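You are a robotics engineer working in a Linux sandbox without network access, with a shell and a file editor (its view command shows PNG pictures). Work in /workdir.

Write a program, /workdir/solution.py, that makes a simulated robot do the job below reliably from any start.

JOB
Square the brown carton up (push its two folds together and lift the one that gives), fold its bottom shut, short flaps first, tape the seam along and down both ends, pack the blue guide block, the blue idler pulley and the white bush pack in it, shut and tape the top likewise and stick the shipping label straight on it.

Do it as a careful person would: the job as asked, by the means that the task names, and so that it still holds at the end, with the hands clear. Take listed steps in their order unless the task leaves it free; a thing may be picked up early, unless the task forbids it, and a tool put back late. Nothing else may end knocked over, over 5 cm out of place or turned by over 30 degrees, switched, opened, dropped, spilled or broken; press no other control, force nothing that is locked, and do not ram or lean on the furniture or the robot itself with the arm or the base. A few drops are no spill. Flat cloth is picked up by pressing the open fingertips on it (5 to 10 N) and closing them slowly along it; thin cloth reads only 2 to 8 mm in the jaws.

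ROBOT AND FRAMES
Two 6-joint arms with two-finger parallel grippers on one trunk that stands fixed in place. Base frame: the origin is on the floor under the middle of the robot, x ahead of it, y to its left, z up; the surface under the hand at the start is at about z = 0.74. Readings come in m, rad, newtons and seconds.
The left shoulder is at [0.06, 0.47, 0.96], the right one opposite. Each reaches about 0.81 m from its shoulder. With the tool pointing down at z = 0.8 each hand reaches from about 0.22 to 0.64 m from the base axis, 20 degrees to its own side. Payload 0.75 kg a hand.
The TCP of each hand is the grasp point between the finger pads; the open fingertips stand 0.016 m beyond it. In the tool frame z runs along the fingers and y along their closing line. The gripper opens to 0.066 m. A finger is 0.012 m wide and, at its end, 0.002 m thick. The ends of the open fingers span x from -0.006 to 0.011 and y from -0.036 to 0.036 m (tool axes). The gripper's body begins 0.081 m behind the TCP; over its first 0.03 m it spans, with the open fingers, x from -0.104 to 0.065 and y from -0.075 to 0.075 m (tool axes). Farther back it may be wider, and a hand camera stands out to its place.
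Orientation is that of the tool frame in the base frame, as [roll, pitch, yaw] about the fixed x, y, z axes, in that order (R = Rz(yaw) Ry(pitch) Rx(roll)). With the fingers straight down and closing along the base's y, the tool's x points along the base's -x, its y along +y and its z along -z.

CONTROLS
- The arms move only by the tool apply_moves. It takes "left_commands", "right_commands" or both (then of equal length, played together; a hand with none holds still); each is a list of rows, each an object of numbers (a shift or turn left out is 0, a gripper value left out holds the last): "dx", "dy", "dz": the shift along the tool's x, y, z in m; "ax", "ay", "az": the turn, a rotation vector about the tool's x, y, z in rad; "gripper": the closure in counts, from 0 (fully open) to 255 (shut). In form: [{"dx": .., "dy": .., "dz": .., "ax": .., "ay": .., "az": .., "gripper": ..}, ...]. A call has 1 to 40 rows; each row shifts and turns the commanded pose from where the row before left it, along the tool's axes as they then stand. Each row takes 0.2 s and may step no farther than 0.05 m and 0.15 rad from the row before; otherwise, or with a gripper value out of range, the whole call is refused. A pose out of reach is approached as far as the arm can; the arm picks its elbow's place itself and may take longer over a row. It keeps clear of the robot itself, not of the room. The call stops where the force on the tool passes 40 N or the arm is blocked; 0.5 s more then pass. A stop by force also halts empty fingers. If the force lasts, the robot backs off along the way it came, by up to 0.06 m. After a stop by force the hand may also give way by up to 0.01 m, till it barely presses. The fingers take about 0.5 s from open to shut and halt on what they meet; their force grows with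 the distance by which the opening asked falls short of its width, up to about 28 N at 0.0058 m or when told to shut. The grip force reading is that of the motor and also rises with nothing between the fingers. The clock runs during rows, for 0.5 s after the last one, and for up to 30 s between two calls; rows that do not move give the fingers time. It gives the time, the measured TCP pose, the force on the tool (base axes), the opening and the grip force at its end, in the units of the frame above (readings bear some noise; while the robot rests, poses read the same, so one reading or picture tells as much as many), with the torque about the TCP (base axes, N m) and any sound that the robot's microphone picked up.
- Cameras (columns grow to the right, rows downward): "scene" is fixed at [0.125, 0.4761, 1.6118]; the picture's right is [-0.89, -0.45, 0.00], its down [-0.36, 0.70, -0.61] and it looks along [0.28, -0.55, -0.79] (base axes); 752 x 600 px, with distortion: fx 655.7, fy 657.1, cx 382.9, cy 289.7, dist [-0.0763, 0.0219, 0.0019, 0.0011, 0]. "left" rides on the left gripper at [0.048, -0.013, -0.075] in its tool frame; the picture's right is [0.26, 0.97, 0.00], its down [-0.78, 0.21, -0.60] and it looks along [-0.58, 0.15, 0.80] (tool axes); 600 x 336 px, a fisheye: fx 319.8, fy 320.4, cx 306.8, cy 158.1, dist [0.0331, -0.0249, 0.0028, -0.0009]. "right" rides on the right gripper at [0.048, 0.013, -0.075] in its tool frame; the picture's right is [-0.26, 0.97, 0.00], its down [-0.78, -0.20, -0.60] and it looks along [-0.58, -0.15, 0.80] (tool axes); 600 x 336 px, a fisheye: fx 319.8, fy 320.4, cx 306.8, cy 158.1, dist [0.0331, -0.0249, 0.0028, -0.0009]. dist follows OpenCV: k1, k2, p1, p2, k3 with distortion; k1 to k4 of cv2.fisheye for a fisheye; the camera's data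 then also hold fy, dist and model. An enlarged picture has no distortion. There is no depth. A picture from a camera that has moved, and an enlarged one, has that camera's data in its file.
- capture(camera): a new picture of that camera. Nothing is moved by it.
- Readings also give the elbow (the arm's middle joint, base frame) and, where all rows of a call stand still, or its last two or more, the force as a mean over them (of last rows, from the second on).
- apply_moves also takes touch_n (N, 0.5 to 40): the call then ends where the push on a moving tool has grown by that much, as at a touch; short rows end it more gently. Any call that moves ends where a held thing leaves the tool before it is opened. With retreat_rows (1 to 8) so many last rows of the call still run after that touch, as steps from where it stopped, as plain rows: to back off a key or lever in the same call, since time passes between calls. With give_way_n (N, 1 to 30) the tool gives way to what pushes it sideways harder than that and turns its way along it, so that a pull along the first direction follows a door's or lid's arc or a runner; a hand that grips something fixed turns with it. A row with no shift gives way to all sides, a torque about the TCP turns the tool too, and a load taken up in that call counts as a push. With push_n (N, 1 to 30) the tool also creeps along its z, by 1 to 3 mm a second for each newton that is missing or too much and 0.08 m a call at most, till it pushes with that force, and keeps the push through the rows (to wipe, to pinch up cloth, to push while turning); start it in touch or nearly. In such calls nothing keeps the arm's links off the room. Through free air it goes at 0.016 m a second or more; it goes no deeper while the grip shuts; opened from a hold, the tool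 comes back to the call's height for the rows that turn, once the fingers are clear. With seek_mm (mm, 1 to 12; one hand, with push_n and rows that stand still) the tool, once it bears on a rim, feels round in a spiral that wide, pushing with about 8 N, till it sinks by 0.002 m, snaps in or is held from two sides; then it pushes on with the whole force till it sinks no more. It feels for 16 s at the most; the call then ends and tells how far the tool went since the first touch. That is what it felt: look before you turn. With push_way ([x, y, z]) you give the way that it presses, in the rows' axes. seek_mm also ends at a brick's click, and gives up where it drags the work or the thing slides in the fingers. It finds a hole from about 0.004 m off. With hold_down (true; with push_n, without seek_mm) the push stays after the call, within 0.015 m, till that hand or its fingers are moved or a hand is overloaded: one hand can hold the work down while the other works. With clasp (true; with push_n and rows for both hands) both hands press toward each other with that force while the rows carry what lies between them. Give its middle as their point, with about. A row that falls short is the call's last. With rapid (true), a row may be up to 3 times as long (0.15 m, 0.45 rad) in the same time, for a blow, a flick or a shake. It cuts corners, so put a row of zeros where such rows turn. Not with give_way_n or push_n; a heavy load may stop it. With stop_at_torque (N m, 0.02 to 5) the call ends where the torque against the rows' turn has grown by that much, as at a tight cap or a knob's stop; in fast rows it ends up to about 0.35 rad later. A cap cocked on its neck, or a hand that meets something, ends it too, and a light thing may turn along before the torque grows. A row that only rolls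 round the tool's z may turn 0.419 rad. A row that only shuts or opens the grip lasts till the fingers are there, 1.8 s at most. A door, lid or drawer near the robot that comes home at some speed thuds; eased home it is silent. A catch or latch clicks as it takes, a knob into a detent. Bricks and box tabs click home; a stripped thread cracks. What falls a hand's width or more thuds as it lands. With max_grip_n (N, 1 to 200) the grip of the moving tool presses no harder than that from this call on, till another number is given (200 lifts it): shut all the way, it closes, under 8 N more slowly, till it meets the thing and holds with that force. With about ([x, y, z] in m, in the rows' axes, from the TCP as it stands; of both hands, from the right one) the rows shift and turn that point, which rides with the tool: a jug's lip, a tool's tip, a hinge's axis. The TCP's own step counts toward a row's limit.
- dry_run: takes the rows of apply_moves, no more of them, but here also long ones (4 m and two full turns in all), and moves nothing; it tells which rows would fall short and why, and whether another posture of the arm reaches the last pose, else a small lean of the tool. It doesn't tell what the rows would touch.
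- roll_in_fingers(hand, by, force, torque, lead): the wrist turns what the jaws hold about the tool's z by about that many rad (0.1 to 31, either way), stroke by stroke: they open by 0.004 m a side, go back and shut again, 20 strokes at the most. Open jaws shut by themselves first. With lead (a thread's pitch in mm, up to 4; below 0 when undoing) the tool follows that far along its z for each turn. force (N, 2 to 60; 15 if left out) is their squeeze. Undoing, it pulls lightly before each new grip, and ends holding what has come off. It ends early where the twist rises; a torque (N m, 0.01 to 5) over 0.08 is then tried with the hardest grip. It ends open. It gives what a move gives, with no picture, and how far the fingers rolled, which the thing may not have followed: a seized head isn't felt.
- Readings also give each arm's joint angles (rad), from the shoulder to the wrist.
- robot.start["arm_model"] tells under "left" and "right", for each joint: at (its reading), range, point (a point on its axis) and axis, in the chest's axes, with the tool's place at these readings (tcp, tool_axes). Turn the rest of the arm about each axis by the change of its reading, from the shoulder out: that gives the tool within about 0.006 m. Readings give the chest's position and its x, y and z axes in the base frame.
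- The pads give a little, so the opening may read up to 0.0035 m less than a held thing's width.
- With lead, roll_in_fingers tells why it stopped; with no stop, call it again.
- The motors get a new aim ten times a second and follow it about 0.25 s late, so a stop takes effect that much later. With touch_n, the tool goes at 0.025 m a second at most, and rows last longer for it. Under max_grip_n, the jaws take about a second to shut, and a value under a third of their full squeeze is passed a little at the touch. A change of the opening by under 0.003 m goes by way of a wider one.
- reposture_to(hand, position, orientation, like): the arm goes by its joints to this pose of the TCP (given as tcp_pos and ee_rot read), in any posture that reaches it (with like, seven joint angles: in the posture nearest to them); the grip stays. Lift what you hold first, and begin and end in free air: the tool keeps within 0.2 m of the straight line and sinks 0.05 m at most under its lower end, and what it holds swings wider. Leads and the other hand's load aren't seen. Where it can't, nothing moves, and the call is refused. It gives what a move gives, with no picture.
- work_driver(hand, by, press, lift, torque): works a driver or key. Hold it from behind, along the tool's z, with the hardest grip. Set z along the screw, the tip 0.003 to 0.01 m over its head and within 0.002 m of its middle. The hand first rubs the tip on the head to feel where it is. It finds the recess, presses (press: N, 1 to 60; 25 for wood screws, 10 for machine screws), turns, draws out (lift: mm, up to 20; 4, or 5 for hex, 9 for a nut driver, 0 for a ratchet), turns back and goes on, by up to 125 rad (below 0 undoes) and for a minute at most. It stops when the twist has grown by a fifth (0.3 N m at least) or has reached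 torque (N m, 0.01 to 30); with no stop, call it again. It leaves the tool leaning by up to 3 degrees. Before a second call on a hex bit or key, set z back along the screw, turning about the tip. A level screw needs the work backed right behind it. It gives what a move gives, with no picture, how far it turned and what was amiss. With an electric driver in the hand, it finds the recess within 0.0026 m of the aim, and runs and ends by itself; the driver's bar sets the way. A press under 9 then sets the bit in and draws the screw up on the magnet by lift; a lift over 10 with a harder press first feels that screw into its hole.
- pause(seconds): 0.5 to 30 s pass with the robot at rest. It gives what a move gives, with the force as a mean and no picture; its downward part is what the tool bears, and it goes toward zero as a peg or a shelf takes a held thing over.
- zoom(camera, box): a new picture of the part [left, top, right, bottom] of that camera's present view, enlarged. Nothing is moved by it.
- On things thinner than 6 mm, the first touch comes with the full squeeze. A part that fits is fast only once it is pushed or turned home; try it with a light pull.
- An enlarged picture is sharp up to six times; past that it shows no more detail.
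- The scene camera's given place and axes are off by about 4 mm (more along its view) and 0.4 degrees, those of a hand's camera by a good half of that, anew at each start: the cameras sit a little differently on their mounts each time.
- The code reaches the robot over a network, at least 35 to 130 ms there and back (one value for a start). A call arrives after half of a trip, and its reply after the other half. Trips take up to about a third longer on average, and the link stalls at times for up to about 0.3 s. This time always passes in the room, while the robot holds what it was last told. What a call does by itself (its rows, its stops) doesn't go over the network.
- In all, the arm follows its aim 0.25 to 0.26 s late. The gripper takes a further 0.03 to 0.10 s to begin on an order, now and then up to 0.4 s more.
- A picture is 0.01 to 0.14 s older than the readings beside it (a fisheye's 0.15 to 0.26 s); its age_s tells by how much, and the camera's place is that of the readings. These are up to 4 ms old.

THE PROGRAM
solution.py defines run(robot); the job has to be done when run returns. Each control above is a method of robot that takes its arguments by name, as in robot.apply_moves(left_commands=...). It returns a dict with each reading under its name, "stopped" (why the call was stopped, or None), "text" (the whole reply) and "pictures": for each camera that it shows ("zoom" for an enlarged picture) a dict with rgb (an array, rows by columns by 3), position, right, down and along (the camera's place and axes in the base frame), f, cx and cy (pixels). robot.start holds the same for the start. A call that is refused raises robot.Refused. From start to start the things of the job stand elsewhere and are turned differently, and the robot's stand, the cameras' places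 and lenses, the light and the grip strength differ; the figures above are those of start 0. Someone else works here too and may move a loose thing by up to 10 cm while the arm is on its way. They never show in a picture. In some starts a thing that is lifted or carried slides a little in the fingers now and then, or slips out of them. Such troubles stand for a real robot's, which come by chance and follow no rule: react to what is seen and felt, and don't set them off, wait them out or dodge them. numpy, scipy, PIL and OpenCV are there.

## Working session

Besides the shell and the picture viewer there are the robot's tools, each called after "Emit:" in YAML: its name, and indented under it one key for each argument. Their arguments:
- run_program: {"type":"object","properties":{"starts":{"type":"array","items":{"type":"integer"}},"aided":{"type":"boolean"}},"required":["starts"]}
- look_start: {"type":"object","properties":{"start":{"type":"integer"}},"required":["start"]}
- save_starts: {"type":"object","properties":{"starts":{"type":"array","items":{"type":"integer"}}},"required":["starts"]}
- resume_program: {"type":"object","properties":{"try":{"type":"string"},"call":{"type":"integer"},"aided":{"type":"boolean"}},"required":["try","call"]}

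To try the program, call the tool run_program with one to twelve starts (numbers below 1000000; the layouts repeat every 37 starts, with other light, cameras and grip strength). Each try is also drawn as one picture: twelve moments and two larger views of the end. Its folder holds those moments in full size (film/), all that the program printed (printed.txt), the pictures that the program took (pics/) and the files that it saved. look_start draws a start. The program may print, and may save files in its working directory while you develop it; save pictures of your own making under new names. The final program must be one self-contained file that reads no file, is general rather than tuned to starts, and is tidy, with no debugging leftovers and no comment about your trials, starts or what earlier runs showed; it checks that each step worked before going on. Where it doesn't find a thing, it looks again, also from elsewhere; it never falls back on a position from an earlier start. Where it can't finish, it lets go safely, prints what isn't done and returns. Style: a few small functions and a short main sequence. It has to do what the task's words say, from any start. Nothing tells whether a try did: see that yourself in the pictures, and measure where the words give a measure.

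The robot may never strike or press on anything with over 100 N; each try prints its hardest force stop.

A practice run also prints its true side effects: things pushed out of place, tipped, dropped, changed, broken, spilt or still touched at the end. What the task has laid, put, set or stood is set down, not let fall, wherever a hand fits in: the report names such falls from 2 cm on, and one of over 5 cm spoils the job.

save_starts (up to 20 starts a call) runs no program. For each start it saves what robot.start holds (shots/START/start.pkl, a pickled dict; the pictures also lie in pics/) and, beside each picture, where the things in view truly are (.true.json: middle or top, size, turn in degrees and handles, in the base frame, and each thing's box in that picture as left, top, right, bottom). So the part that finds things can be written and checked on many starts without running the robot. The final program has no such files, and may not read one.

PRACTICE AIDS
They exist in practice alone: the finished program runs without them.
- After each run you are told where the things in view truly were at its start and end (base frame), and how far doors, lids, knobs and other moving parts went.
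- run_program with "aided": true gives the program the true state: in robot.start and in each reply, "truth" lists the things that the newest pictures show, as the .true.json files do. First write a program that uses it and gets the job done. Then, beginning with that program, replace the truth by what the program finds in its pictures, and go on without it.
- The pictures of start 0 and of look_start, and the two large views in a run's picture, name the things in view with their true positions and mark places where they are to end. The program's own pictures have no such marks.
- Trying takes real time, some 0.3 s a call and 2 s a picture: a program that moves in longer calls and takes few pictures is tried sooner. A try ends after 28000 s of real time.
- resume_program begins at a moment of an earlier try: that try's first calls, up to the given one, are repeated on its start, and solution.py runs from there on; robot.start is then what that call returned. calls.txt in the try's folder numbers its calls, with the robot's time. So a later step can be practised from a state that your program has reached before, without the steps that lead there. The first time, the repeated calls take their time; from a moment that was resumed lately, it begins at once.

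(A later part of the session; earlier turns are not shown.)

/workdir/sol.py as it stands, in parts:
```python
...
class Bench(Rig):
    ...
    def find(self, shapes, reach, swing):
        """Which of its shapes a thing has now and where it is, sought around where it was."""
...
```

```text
truly, parts that move: brown carton left bottom flap turns from 90 (shut) to 0 (open) degrees: 0 at the start, 0 to 150.5 on the way, 89.7 at the end; brown carton front bottom flap turns from 90 (shut) to 0 (open) degrees: 0 at the start, 0 to 90.4 on the way, 90 at the end; brown carton back bottom flap turns from 90 (shut) to 0 (open) degrees: 0 at the start, 0 to 90.5 on the way, 90 at the end; brown carton left wall turns from 90 (shut) to 0 (open) degrees: 2 at the start, 2 to 135 on the way, 88.6 at the end; brown carton right bottom flap turns from 90 (shut) to 0 (open) degrees: -0 at the start, -0 to 154.6 on the way, 89.7 at the end; brown carton back wall turns from 90 (shut) to 0 (open) degrees: 178 at the start, 45 to 178 on the way, 91.4 at the end; brown carton left top flap turns from 90 (shut) to 0 (open) degrees: 0 at the start, 0 to 149.3 on the way, 91.4 at the end; brown carton right wall turns from 90 (shut) to 0 (open) degrees: 2 at the start, 2 to 135 on the way, 88.6 at the end

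start 200: the program ran to its end; ended at 1399 s after 585 calls; force stops 0; side effects: none; picture: runs/141_start200/film.png
truly, at the start (base frame, m): blue guide block middle [0.478, 0.048, 0.754], turned -79.0 degrees; brown carton inside top [0.43, -0.144, 0.828], turned -84.0 degrees; blue idler pulley middle [0.378, 0.195, 0.753], turned 120.0 degrees; white bush pack middle [0.456, 0.157, 0.755], turned -85.0 degrees; shipping label middle [0.614, 0.207, 0.815], turned -119.0 degrees; brown carton left bottom flap middle [0.381, -0.113, 0.749], turned to 0.0 degrees (shut 90.0, open 0.0); brown carton front bottom flap middle [0.381, -0.148, 0.742], turned to 0.0 degrees (shut 90.0, open 0.0); brown carton left wall middle [0.471, -0.104, 0.749], turned to 2.0 degrees (shut 90.0, open 0.0); brown carton back bottom flap middle [0.398, -0.318, 0.752], turned to 0.0 degrees (shut 90.0, open 0.0); brown carton left top flap middle [0.56, -0.095, 0.749], turned to 0.0 degrees (shut 90.0, open 0.0); brown carton back wall middle [0.491, -0.308, 0.752], turned to 178.0 degrees (shut 90.0, open 0.0); brown carton front top flap middle [0.568, -0.13, 0.742], turned to 0.0 degrees (shut 90.0, open 0.0); brown carton right bottom flap middle [0.405, -0.352, 0.745], turned to -0.0 degrees (shut 90.0, open 0.0); brown carton right wall middle [0.494, -0.343, 0.745], turned to 2.0 degrees (shut 90.0, open 0.0); brown carton back top flap middle [0.584, -0.299, 0.752], turned to 0.0 degrees (shut 90.0, open 0.0)
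truly, at the end (base frame, m): brown carton middle [0.445, -0.114, 0.792], turned -51.0 degrees; shipping label middle [0.407, -0.144, 0.845], turned -141.0 degrees; brown carton right top flap middle [0.427, -0.231, 0.839], turned to 90.3 degrees (shut 90.0, open 0.0); brown carton back top flap middle [0.345, -0.198, 0.843], turned to 90.1 degrees (shut 90.0, open 0.0); brown carton back wall middle [0.312, -0.225, 0.792], turned to 91.2 degrees (shut 90.0, open 0.0); brown carton right wall middle [0.454, -0.264, 0.792], turned to 88.8 degrees (shut 90.0, open 0.0); brown carton front top flap middle [0.411, -0.141, 0.843], turned to 90.3 degrees (shut 90.0, open 0.0); red tape gun middle [0.584, -0.494, 0.769], turned 28.0 degrees; brown carton left top flap middle [0.33, -0.107, 0.837], turned to 92.2 degrees (shut 90.0, open 0.0)
truly, parts that move: brown carton left bottom flap turns from 90 (shut) to 0 (open) degrees: 0 at the start, 0 to 151.2 on the way, 89.8 at the end; brown carton front bottom flap turns from 90 (shut) to 0 (open) degrees: 0 at the start, 0 to 90.4 on the way, 90 at the end; brown carton left wall turns from 90 (shut) to 0 (open) degrees: 2 at the start, 2 to 135 on the way, 88.8 at the end; brown carton back bottom flap turns from 90 (shut) to 0 (open) degrees: 0 at the start, 0 to 90.4 on the way, 90 at the end; brown carton left top flap turns from 90 (shut) to 0 (open) degrees: 0 at the start, 0 to 151.3 on the way, 92.2 at the end; brown carton back wall turns from 90 (shut) to 0 (open) degrees: 178 at the start, 45 to 178 on the way, 91.2 at the end; brown carton front top flap turns from 90 (shut) to 0 (open) degrees: 0 at the start, -0.5 to 90.4 on the way, 90.3 at the end; brown carton right bottom flap turns from 90 (shut)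 to 0 (open) degrees: -0 at the start, -0 to 154.5 on the way, 89.8 at the end

start 201: the program ran to its end; ended at 1280 s after 523 calls; force stops 0; side effects: none; picture: runs/141_start201/film.png
truly, at the start (base frame, m): brown carton middle [0.47, -0.065, 0.742], turned -90.0 degrees; blue guide block middle [0.395, 0.125, 0.754], turned -87.0 degrees; brown carton inside top [0.425, -0.065, 0.828], turned -90.0 degrees; blue idler pulley middle [0.314, 0.251, 0.753], turned 6.0 degrees; white bush pack middle [0.502, 0.228, 0.755], turned -177.0 degrees; shipping label middle [0.585, 0.17, 0.815], turned -90.0 degrees; brown carton left bottom flap middle [0.38, -0.03, 0.749], turned to 0.0 degrees (shut 90.0, open 0.0); brown carton front bottom flap middle [0.376, -0.065, 0.742], turned to 0.0 degrees (shut 90.0, open 0.0); brown carton left wall middle [0.47, -0.03, 0.749], turned to 2.0 degrees (shut 90.0, open 0.0); brown carton back bottom flap middle [0.376, -0.235, 0.752], turned to 0.0 degrees (shut 90.0, open 0.0); brown carton back wall middle [0.47, -0.235, 0.752], turned to 178.0 degrees (shut 90.0, open 0.0); brown carton right bottom flap middle [0.38, -0.27, 0.745], turned to -0.0 degrees (shut 90.0, open 0.0); brown carton left top flap middle [0.56, -0.03, 0.749], turned to 0.0 degrees (shut 90.0, open 0.0); brown carton front top flap middle [0.564, -0.065, 0.742], turned to 0.0 degrees (shut 90.0, open 0.0); brown carton right wall middle [0.47, -0.27, 0.745], turned to 2.0 degrees (shut 90.0, open 0.0); brown carton back top flap middle [0.564, -0.235, 0.752], turned to 0.0 degrees (shut 90.0, open 0.0)
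truly, at the end (base frame, m): brown carton middle [0.462, -0.105, 0.792], turned -52.0 degrees; shipping label middle [0.425, -0.135, 0.845], turned -143.0 degrees; red tape gun middle [0.486, -0.483, 0.769], turned 9.0 degrees; brown carton right top flap middle [0.442, -0.222, 0.839], turned to 90.0 degrees (shut 90.0, open 0.0); brown carton back top flap middle [0.361, -0.188, 0.843], turned to 90.1 degrees (shut 90.0, open 0.0); brown carton right wall middle [0.469, -0.256, 0.792], turned to 88.8 degrees (shut 90.0, open 0.0); brown carton back wall middle [0.327, -0.214, 0.792], turned to 91.2 degrees (shut 90.0, open 0.0); brown carton front top flap middle [0.428, -0.132, 0.843], turned to 90.3 degrees (shut 90.0, open 0.0); brown carton left top flap middle [0.347, -0.097, 0.838], turned to 92.1 degrees (shut 90.0, open 0.0)
truly, parts that move: brown carton left bottom flap turns from 90 (shut) to 0 (open) degrees: 0 at the start, 0 to 150.4 on the way, 89.8 at the end; brown carton front bottom flap turns from 90 (shut) to 0 (open) degrees: 0 at the start, 0 to 90.4 on the way, 90 at the end; brown carton left wall turns from 90 (shut) to 0 (open) degrees: 2 at the start, 2 to 135 on the way, 88.8 at the end; brown carton back bottom flap turns from 90 (shut) to 0 (open) degrees: 0 at the start, 0 to 90.5 on the way, 90 at the end; brown carton back wall turns from 90 (shut) to 0 (open) degrees: 178 at the start, 45 to 178 on the way, 91.2 at the end; brown carton right bottom flap turns from 90 (shut) to 0 (open) degrees: -0 at the start, -0 to 156.1 on the way, 89.7 at the end; brown carton left top flap turns from 90 (shut) to 0 (open) degrees: 0 at the start, 0 to 151 on the way, 92.1 at the end; brown carton front top flap turns from 90 (shut) to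 0 (open) degrees: 0 at the start, -0.3 to 90.4 on the way, 90.3 at the end
```

```bash
cd /workdir && grep -H -v "^[0-9]* [0-9.]* s [a-z_]*$" runs/141_start*/calls.txt | cut -c1-200; cat runs/141_start*/printed.txt; cat > tmp/fin.py <<'E'
import sys,glob,cv2,numpy as np
b=sys.argv[1]; rows=[]
for d in sorted(glob.glob(f'/workdir/runs/{b}_start*')):
    fs=sorted(glob.glob(d+'/pics/*.png')); k=''.join(f.split('_')[-1][0] for f in fs)
    ids=[i for i in range(20,len(k)-2) if k[i:i+3]=='slr']
    print(d.split('t')[-1],[fs[i].split('/')[-1][:3] for i in ids],k[-14:])
    ids=[i for i in ids]
    top=[i for i in ids if k[i+3:i+5]=='ss' and i>len(k)-25][0]; bot=[i for i in ids if i<top-30][-1]
    lab=[i for i in ids if i>top][0]+2
    ims=[cv2.resize(cv2.imread(fs[i]),(340,190),interpolation=cv2.INTER_AREA) for i in (bot+1,bot+2,top+1,top+2,lab)]
    r=np.hstack(ims); cv2.putText(r,d.split('t')[-1],(4,20),0,.7,(0,255,255),2); rows.append(r)
cv2.imwrite('/workdir/tmp/a.png',np.vstack(rows[:6])); cv2.imwrite('/workdir/tmp/b.png',np.vstack(rows[6:]))
E
python3 tmp/fin.py 141
```

```text
190 ['274', '490'] srlrslrslsrrrrTraceback (most recent call last):
  File "/workdir/tmp/fin.py", line 8, in <module>
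    top=[i for i in ids if k[i+3:i+5]=='ss' and i>len(k)-25][0]; bot=[i for i in ids if i<top-30][-1]
        ~~~~~~~~~~~~~~~~~~~~~~~~~~~~~~~~~~~~~~~~~~~~~~~~~~~~^^^
IndexError: list index out of range
```

View /workdir/tmp/a.png

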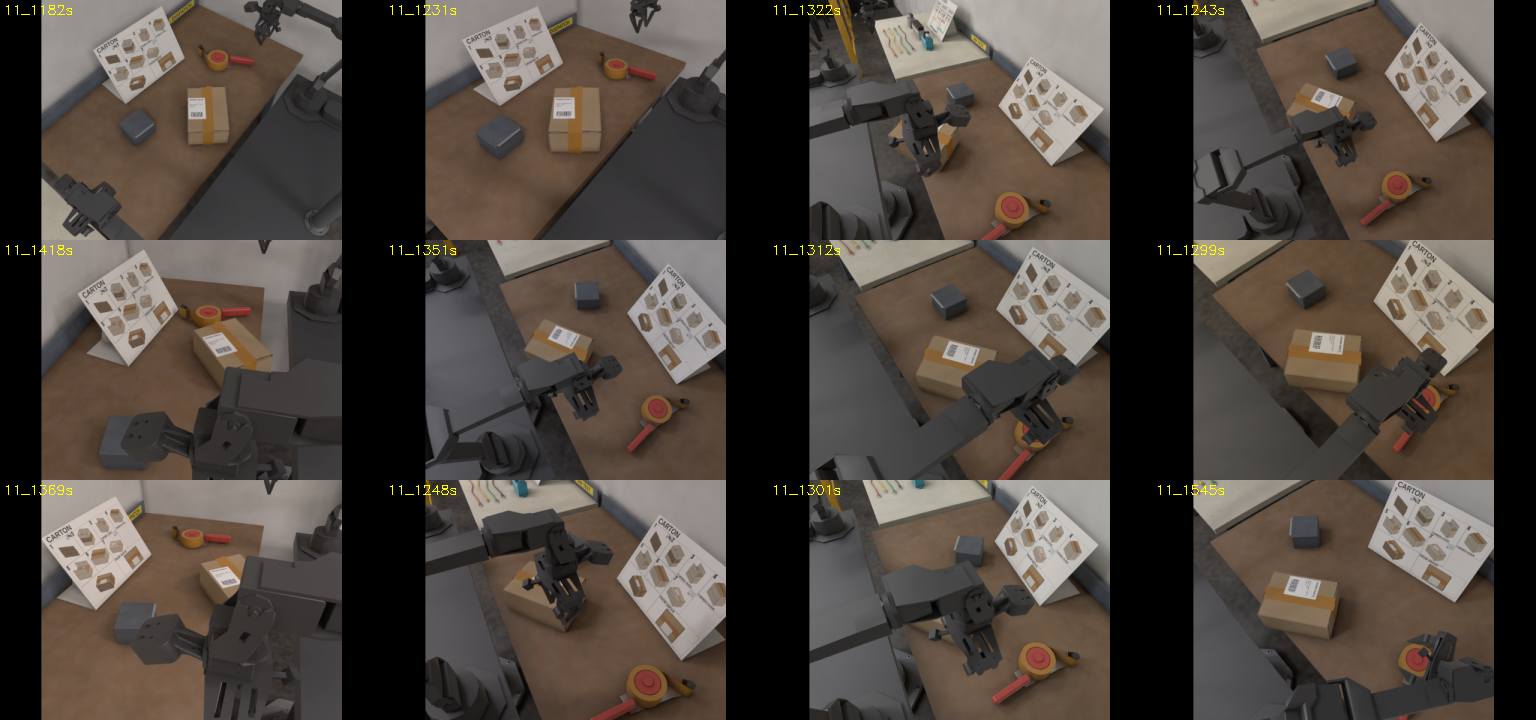

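View /workdir/tmp/b.png

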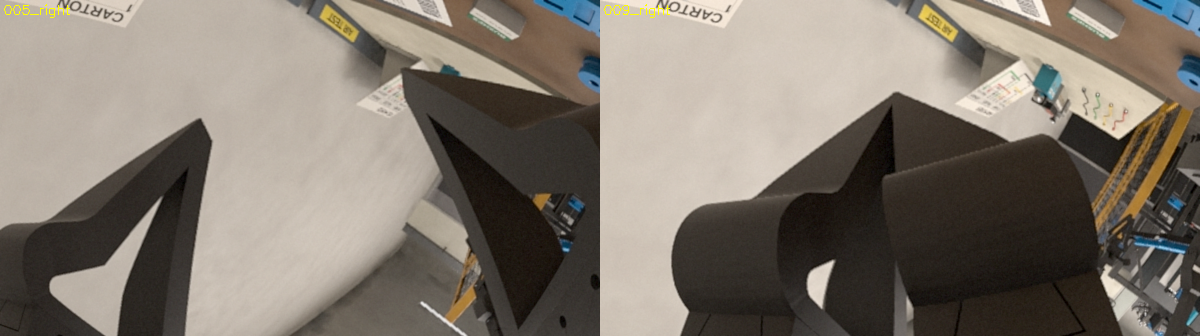

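```bash
cd /workdir && python3 - <<'E'
import glob
for d in sorted(glob.glob('/workdir/runs/141_start*')):
    fs=sorted(glob.glob(d+'/pics/*.png')); print(d[-3:],''.join(f.split('_')[-1][0] for f in fs))
E
cat runs/141_start190/pics/490_scene.json | head -c 600; ls runs/141_start190; cat src/i_pack.py; sed -n '122,230p' src/d_goods.py
```

```text
190 lrssssllllllrrrrrrssslssssrsrslslssrrrssssslssrssssssrlrslrsslsslsllsslsllsslsllsslssrssssssrlrslrslsrrrr
191 lrssssllllllrrrrrrssslssssrslsssslsssrrrssssslssrssssssrlrslrsslsslslsslslsslslsslssrssssssrlrslrslsrrrr
192 lrssssllllllrrrrrrssslssssrslsllllssslsssrrrssssslssrssssssrrsrrrrslrlrslrsslsslslsslslsslslsslssrssssssrlrslrslsrrrr
193 lrssssllllllrrrrrrssslssslsrslsssslslssrrrssssssslssrssssssrlrslrsslsslsllsslslsslslsslssrssssssrlrslrslsrrrr
194 lrssssllllllrrrrrrssslssssrslsssslsssrrrssssslssslssrssssssrlrslrsslsslsllsslsllsslsllsslssrssssssrlrslrslsrrrr
195 lrssssllllllrrrrrrssslssssrsrslslsssslsssrrrssssssslssrssssssrlrslrsslsslsllsslslsslsllsslssrssssssrlrslrslsrrrr
196 lrssssllllllrrrrrrssslssssrslsssrrrssssslssrssssssrlrslrsslsslslsslslsllsslslllsslslsllsslsllsllsslssrssssssrlrslrslsrrrr
197 lrssssllllllrrrrrrssslssssrslsssrrrssssssslssrssssssrlrslrsslsslslsslsllsslsllsslssrssssssrlrslrlrslrslsrrrr
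198 lrssrssllllllrrrrrrsrsslssssrsrslsssslsssrrrsssssrsslssrsrssssssrlrslrrlrssrlrsslsslslsslslsslslsslssrsrssssrsrrlrsrlrslsrrrrr
199 lrssssllllllrrrrrrssslssssrslsssrrrssssslssrssssssrlrsrrsrrrssrslrsslsslslsslsllsslsllsslssrssssssrlrslrslsrrrr
200 lrssssllllllrrrrrrssslssssrsrslsssslsssrrrssssslssrssssssrlrslrsslsslslsllsslslsllsllsslsllsslslsllsslssrssssssrlrslrslsrrrr
201 lrssssllllllrrrrrrssslsssslrslssslrrrssssslssrssssssrlrslrsslsslsllsslsllsslsllsslsllsslssrssssssrlrslrslsrrrr
{"position": [0.2255, -0.6576, 1.4311], "right": [0.893, -0.45, 0.0], "down": [-0.3308, -0.6566, -0.6778], "along": [0.305, 0.6053, -0.7353], "f": 688.1, "cx": 382.9, "cy": 289.7, "fy": 689.6, "dist": [-0.0763, 0.0219, 0.0019, 0.0011, 0], "model": "radial", "age_s": 0.064}calls.txt
film
film.png
pics
printed.txt
solution.py
# ------------------------------------------------------------------ packing

STOW_LEAN, HAND_WAIST = 20, vec(-0.02, 0, -0.107)
BERTHS = {BLOCK.name: (1, -0.01, 0, -0.018), PULLEY.name: (-1, -0.018, -15, 0), PACK.name: (-1, 0.014, 5, -0.026)}


def turn_over(bench):
    """Roll the carton onto its taped side, which the tape on its end then shows."""
    for _ in range(3):
        carry(bench, Clasp(find_box(bench, BOTTOM_UP, FLAPS_DOWN), 0.12, 40, 20), Clasp(packing_place(bench), 0.069, -140, -40))
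        place = find_box(bench, UPRIGHT, FLAPS_UP)
        view = view_of_end(bench, bench.left, place, 0.08)
        if shows_tape(view, place, [HALF_LENGTH + CARD], 0.015 + TAPE_LEG / 2):
            return
        if not shows_tape(view, place, [HALF_LENGTH + CARD], BOTTOM_UP - TAPE_LEG):
            break
    raise Failed("the carton cannot be turned over")


def stowing(thing, box):
    """The way to the thing's berth, out of the flaps' swing. The hand is so wide that it enters one side at a time."""
    def at(height, across, pitch, slid=0):
        axes = box.axes @ turn(Y, -side * STOW_LEAN) @ pointing(-90, 90 + pitch)
        return Pose(box.at(side * across, along + slid, height) - axes @ HAND_WAIST * (1, 1, 0), axes, speed=SLOW)

    (side, along, last_pitch, slide), (length, width, _) = BERTHS[thing.name], thing.size
    floor = 2 * CARD + GRIP_HEIGHT + (width * sin(STOW_LEAN) + length * abs(sin(last_pitch)) / 2) / 2
    return [at(0.24, 0, -16, 0.025), at(0.22, 0, -16, 0.02), at(0.17, 0, -12, 0.01), at(0.145, 0.007, -10), at(0.118, 0.007, -8),
            at(0.095, -0.006, -6), at(0.06, -0.004, last_pitch), at(floor + 0.011, -0.001, last_pitch),
            at(floor + 0.011, -0.001, last_pitch, slide), at(floor, 0, last_pitch, slide)]


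def stow(bench, box):
    """Set the load of the left hand down in the carton; say whether it got there."""
    arm, thing = bench.left, bench.load[0]
    way = stowing(thing, box)
    bench.travel({arm: way}, way[0].tip[2])
    if not holds(bench):
        return False
    bench.move({arm: way[:2]})
    bench.settle(arm)
    bench.move({arm: way[2:]})
    arrived = holds(bench) and arm.pose.tip[2] < way[-1].tip[2] + 0.011
    if arrived:
        bench.move({arm: [way[-1].but(gap=thing.size[1] + 0.011)] * 3})
        bench.load = None
    bench.move({arm: [pose for pose in way[-4::-1] if pose.tip[2] > arm.pose.tip[2]] or way[:1]})
    return arrived


def lies_inside(bench, thing, box):
    """Whether the thing shows in the carton, apart from those that were packed before it."""
    view, solids = bench.look_closely(bench.left, box.at(), 0.36), []
    for good in GOODS:
        sighting = identify(view, [shape._replace(proof=0.45) for shape in SHAPES[good.name]], (box, 0.1, 90))
        inside = sighting and (np.abs(box.to_local(sighting[1].at())[:2]) < (HALF_WIDTH, HALF_LENGTH)).all()
        if good is thing:
            return inside and clearance(sighting[1].at(z=0.01)[None], solids) > 0.005
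        if inside:
            solids.append(sighting[1].to_world(sighting[0].corners))


def fetch(bench, thing, nudge):
    """Pick the thing up, after moving the carton off if need be; say whether it can go straight in."""
    if not pick(bench, thing, nudge, unless=is_hemmed_in):
        placed(bench, STATION, UPRIGHT, FLAPS_UP)
        pick(bench, thing)
        return False
    shape, grip = bench.load
    return not shape.roll and is_plain(grip)


def pack(bench, thing):
    for attempt in range(7):
        box = measured(bench, placed(bench, packing_place(bench), UPRIGHT, FLAPS_UP), UPRIGHT, [FLAPS_UP])
        stowed = fetch(bench, thing, 0.003 * max(attempt - 1, 0)) and stow(bench, box)
        if holds(bench):
            set_aside(bench)
        elif stowed or lies_inside(bench, thing, box):
            bench.places[thing.name] = box
            return
    raise Failed(f"the {thing.name} does not go into the carton")

def hover_and_look(bench, thing):
    """Find the thing and look at it once more from above; give its shape and place."""
    def sight(view):
        return identify(view, SHAPES[thing.name], (place, 0.03, 90))

    arm = bench.left
    for _ in range(4):
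        shape, place = find_good(bench, thing)
        grasp, _ = best_grasp(bench, shape, place)
        bench.travel({arm: [hovering(arm, grasp, bench.headroom - TABLE), grasp]}, bench.headroom)
        sighting = sight(bench.look(arm)) or sight(bench.look_closely(arm, place.at(), bench.headroom - TABLE + 0.13))
        if sighting:
            return sighting
    return find_good(bench, thing)


def holds(bench):
    return bench.load is not None and abs(bench.left.gap - bench.load[0].size[1] + 0.002) < 0.007


def first_lift(bench, thing, place):
    """The shift that takes the thing off the table and, where it lies by the feeder, out from under the label."""
    feeder = bench.places[LABEL.name]
    room = gap_between(place.to_world(thing.corners), feeder.to_world(FEEDER))
    return 0.033 * Z + np.clip(0.035 - room, 0, 0.025) * unit(place.at() - feeder.at())


def pick(bench, thing, nudge=0, unless=None):
    """Lift the thing with the left hand, and note its shape and the grip as the load; say whether that was done."""
    arm = bench.left
    for _ in range(6):
        shape, place = hover_and_look(bench, thing)
        if unless and unless(bench, shape, place):
            return False
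        grasp, grip = best_grasp(bench, shape, place, nudge)
        approach = [overhead(arm, grasp.backed(0.05), 0.08), grasp.backed(0.035 + shape.roll / 3000)]
        bench.perform({arm: approach}, bench.headroom)
        if bench.settle(arm):
            bench.move({arm: [grasp.but(speed=SLOW)]})
        if arm.pose.tip[2] < grasp.tip[2] + 0.011:
            shut, out = grasp.but(gap=SHUT), first_lift(bench, shape, place)
            rising = within_reach(arm, [shut.but(out), shut.but(out + 0.09 * Z)])
            bench.move({arm: [*[shut] * 4, shut.but(out * Z, speed=SLOW), *rising]})
            bench.load = shape, grip.but(gap=SHUT)
            if holds(bench):
                return True
            bench.load = None
            if arm.gap > 0.01:
                bench.move({arm: [shut.but(out * Z), shut.but(0.005 * Z, speed=SLOW), grasp.but(0.005 * Z, gap=OPEN)]})
        bench.move({arm: [pose.but(gap=OPEN) for pose in approach[::-1]]})
    raise Failed(f"the {thing.name} cannot be picked up")


def free_spot(bench, shape, grip, taken):
    """A place beside the work zone with room for the thing, and the hand's pose there: canted, to lay a tipped thing flat."""
    def merit(place, pose):
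        corners = place.to_world(np.vstack([shape.corners, shape.corners + (0, -0.05 * (pose.axes.T @ place.axes)[2, 1], 0)]))
        margin = min(corners[:, 0].min() - bench.table_front, bench.table_left - corners[:, 1].max(),
                     clearance(corners, [WORK_ZONE]) + 0.01)
        if margin < 0.012 or not bench.left.reaches(pose.backed(0.04), pose, pose.but(0.12 * Z)):
            return -1
        plain = Pose(place.at(z=GRIP_HEIGHT), pointing(bearing(pose.axes[:, 1]) - 90, 90), OPEN)
        room = min(hand_room(pose.but(gap=OPEN), solids), hand_room(plain, solids),
                   *(gap_between(corners, solid) for solid in solids))
        return min(room, 0.03) + min(margin, 0.03) / 3 - place.y / 100

    solids = [*obstacles(bench, shape), *taken, packing_place(bench).to_world(OPEN_BOX)]
    places = [Place(*spot) for spot in cuboid(np.arange(0.3, 0.57, 0.02), np.arange(0.2, 0.5, 0.02), (0, 90, 180, 270))]
    options = [(place, gripping(place, grip, cant)) for place in places for cant in ((44, -44) if shape.roll else [0])]
    return max(options, key=lambda option: merit(*option))


def set_aside(bench, *taken):
    """Put the load of the left hand down where there is room. A spot where it stays above the table is taken."""
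    arm, (shape, grip) = bench.left, bench.load
    place, down = free_spot(bench, shape, grip, taken)
    above, down, away = down.but(0.122 * Z), down.but(0.002 * Z), down.backed(0.04, gap=OPEN, speed=SLOW)
    bench.travel({arm: [above, down]}, bench.headroom)
    if holds(bench):
        bench.move({arm: [down.but(0.04 * Z), down.but(push=-2 * Z, speed=SLOW)]})
        if arm.pose.tip[2] > down.tip[2] + 0.013 and not shape.roll and len(taken) < 2:
            bench.move({arm: [above]})
            return set_aside(bench, *taken, place.to_world(shape.corners))
        bench.move({arm: [arm.aim.slack(gap=OPEN)] * 2 + [away, overhead(arm, away, 0.09)]})
    bench.places[shape.name], bench.load = place, None


def in_the_way(bench, thing):
    place = bench.places[thing.name]
    return clearance(place.to_world(thing.corners), [WORK_ZONE]) < -0.01 or is_hemmed_in(bench, thing, place)


def clear_goods(bench):
    """Move the goods away from where the carton is worked on."""
    for _ in range(9):
        pending = [thing for thing in GOODS if in_the_way(bench, thing)]
        if not pending:
            return
        pick(bench, max(pending, key=lambda thing: bench.places[thing.name].y))
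        set_aside(bench)
        for thing in GOODS:
            find_good(bench, thing)
    raise Failed("the goods cannot be moved out of the way")
```

```bash
cd /workdir && cat > tmp/fin.py <<'E'
import sys,glob,cv2,re,numpy as np
b=sys.argv[1]; rows=[]
for d in sorted(glob.glob(f'/workdir/runs/{b}_start*')):
    fs=sorted(glob.glob(d+'/pics/*.png')); k=''.join(f.split('_')[-1][0] for f in fs)
    top=k.rfind('lr'); bot=[m.start() for m in re.finditer('lrssl',k[:top-20])][-1]; lab=k.find('r',top+2)
    pk=[m.start() for m in re.finditer('lssr',k[:top])][-1]
    ims=[cv2.resize(cv2.imread(fs[i])[:,70:530],(312,228),interpolation=cv2.INTER_AREA) for i in (bot+1,bot+2,pk,top+1,top+2,lab)]
    r=np.hstack(ims); cv2.putText(r,d.split('t')[-1],(4,20),0,.7,(0,255,255),2); rows.append(r)
cv2.imwrite('/workdir/tmp/a.png',np.vstack(rows[:6])); cv2.imwrite('/workdir/tmp/b.png',np.vstack(rows[6:]))
E
rm tmp/a.png tmp/b.png; python3 tmp/fin.py 141
```

```text
(no output)
```

View /workdir/tmp/a.png

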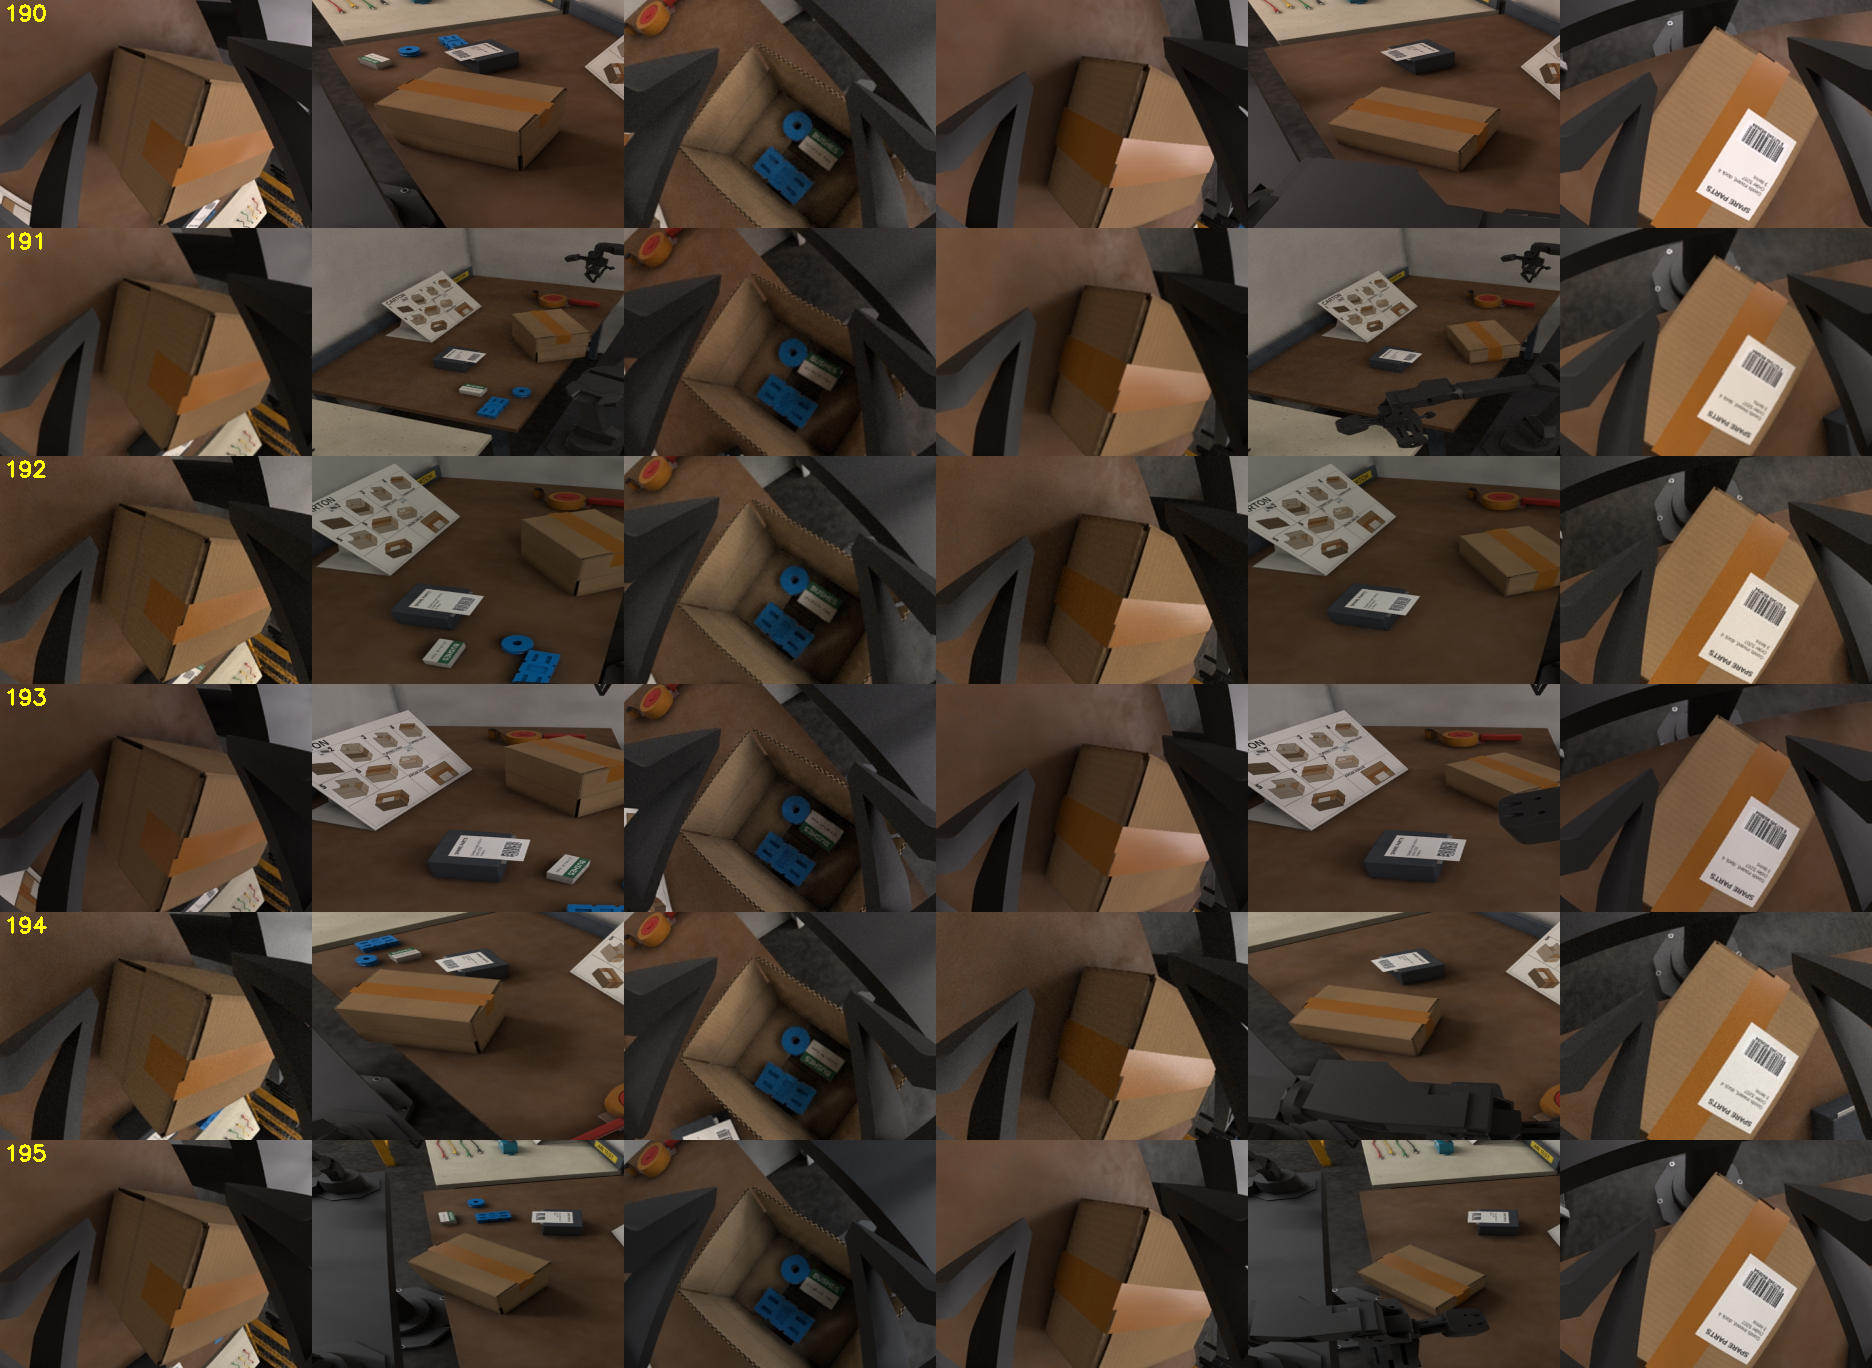

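View /workdir/tmp/b.png

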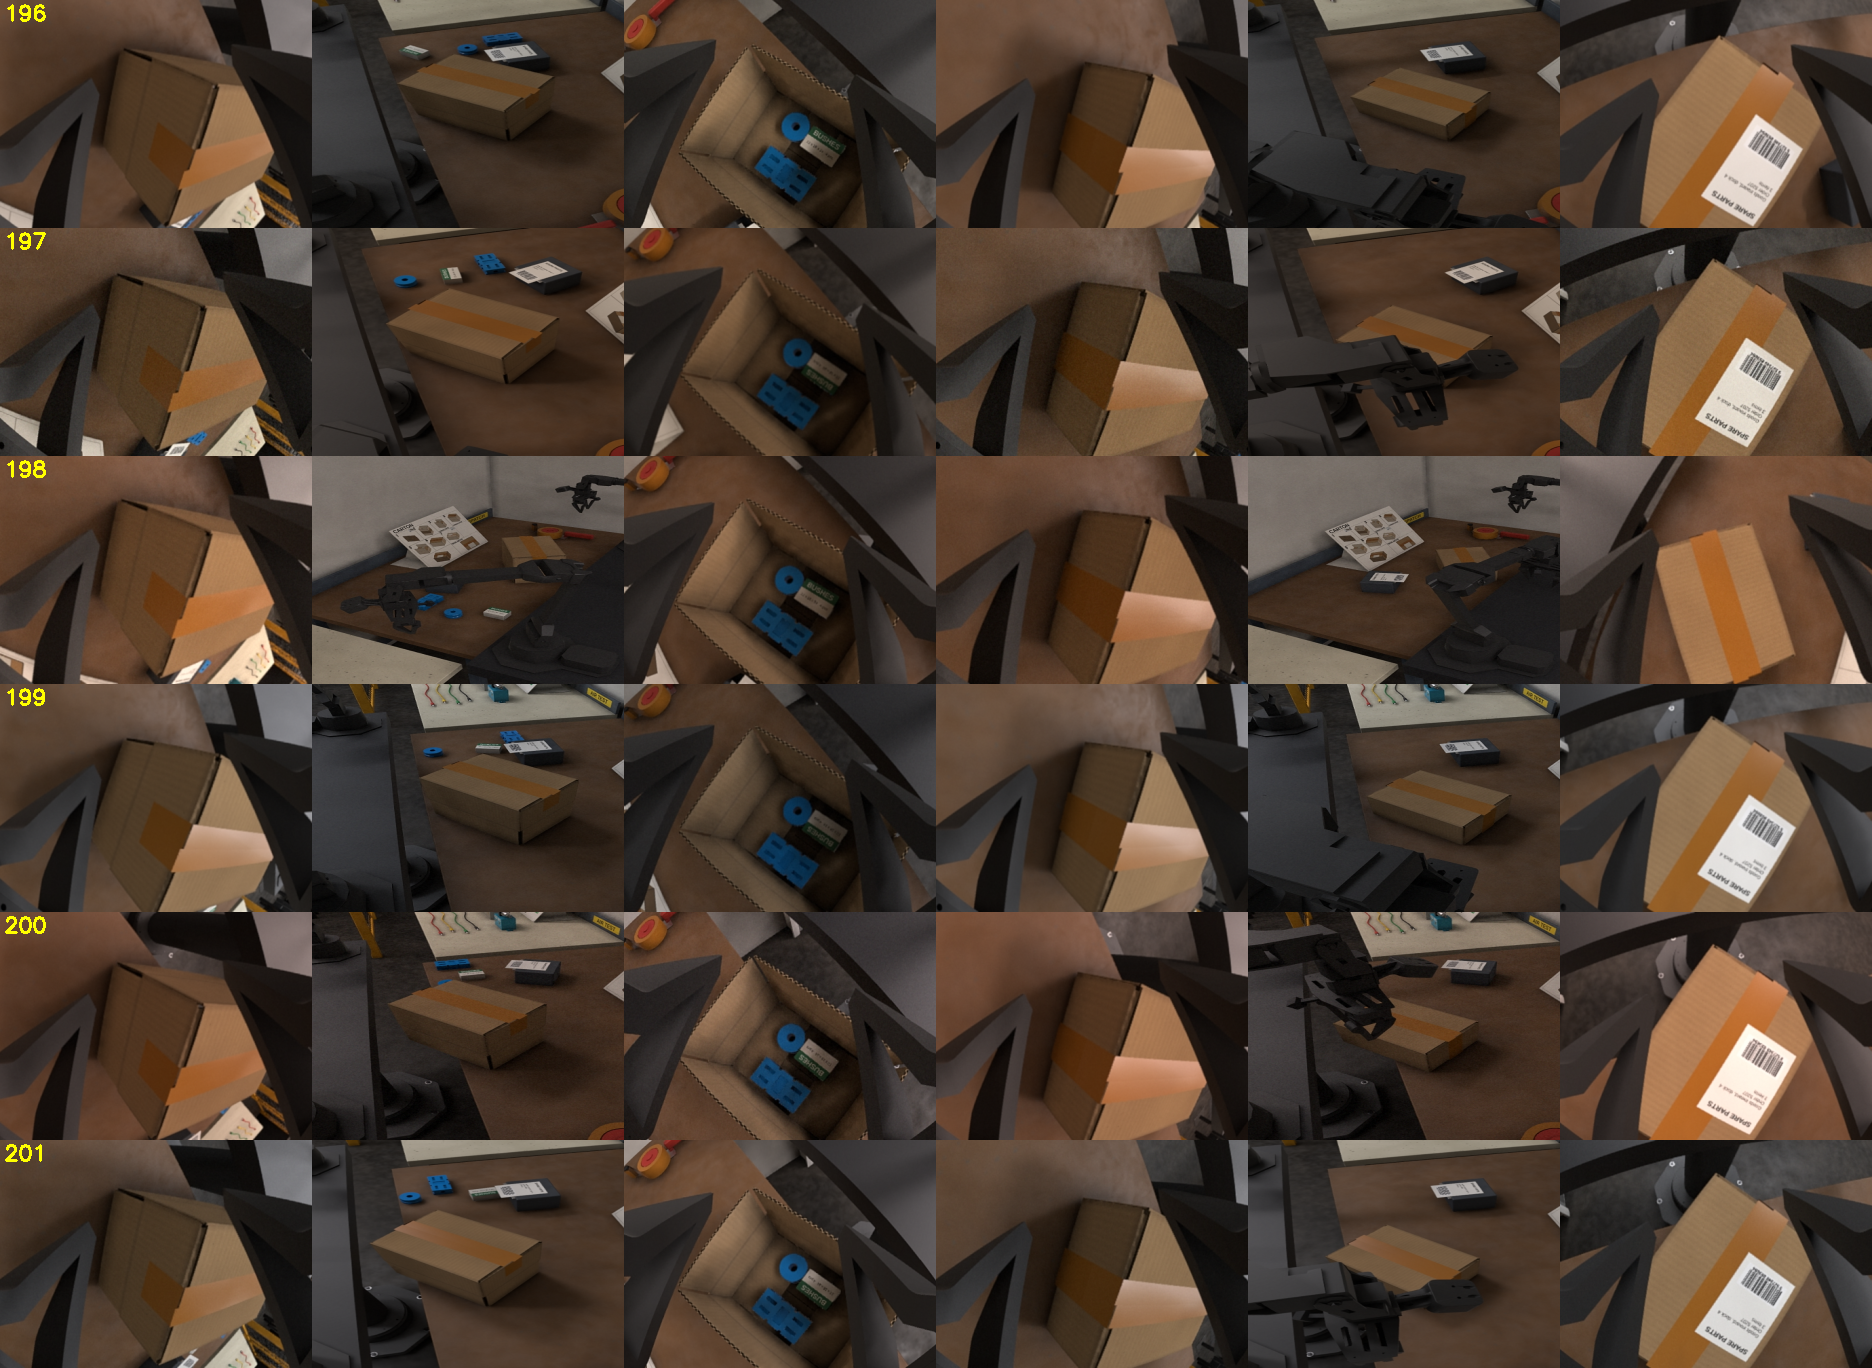

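```bash
cd /workdir && cat > tmp/fin2.py <<'E'
import sys,glob,cv2,re,numpy as np
b=sys.argv[1]; ims=[]
def tile(f,t):
    im=cv2.imread(f); im=im[:,70:530] if im.shape[1]==600 else im
    im=cv2.resize(im,(300,220),interpolation=cv2.INTER_AREA); cv2.putText(im,t,(4,20),0,.6,(0,255,255),2); return im
def save(ims,f,n=6):
    while len(ims)%n: ims.append(0*ims[0])
    cv2.imwrite(f,np.vstack([np.hstack(ims[i:i+n]) for i in range(0,len(ims),n)]))
R={}
for d in sorted(glob.glob(f'/workdir/runs/{b}_start*')):
    fs=sorted(glob.glob(d+'/pics/*.png')); k=''.join(f.split('_')[-1][0] for f in fs); s=d.split('t')[-1]; R[s]=fs,k
    top=k.rfind('lr'); bot=[m.start() for m in re.finditer('lrssl',k[:top-20])][-1]
    ims+=[tile(fs[bot],s+' bottom'),tile(fs[top],s+' top')]
save(ims,'/workdir/tmp/a.png')
ims=[]
for s,pat,offs in (('192','rrsrrrrslrlrslr',(0,2,3,5,7,8,9,10,12)),('197','rlrslrlrslr',(1,3,4)),('198','rlrslrrlrssrlr',(1,4,5)),('198','lsrrrrr',(3,)),('199','rlrsrrsrrrssrslr',(3,6,10,13))):
    fs,k=R[s]; i=k.rfind(pat); ims+=[tile(fs[i+o],s+' '+fs[i+o].split('/')[-1][:3]) for o in offs]
save(ims,'/workdir/tmp/b.png')
E
python3 tmp/fin2.py 141
```

```text
(no output)
```

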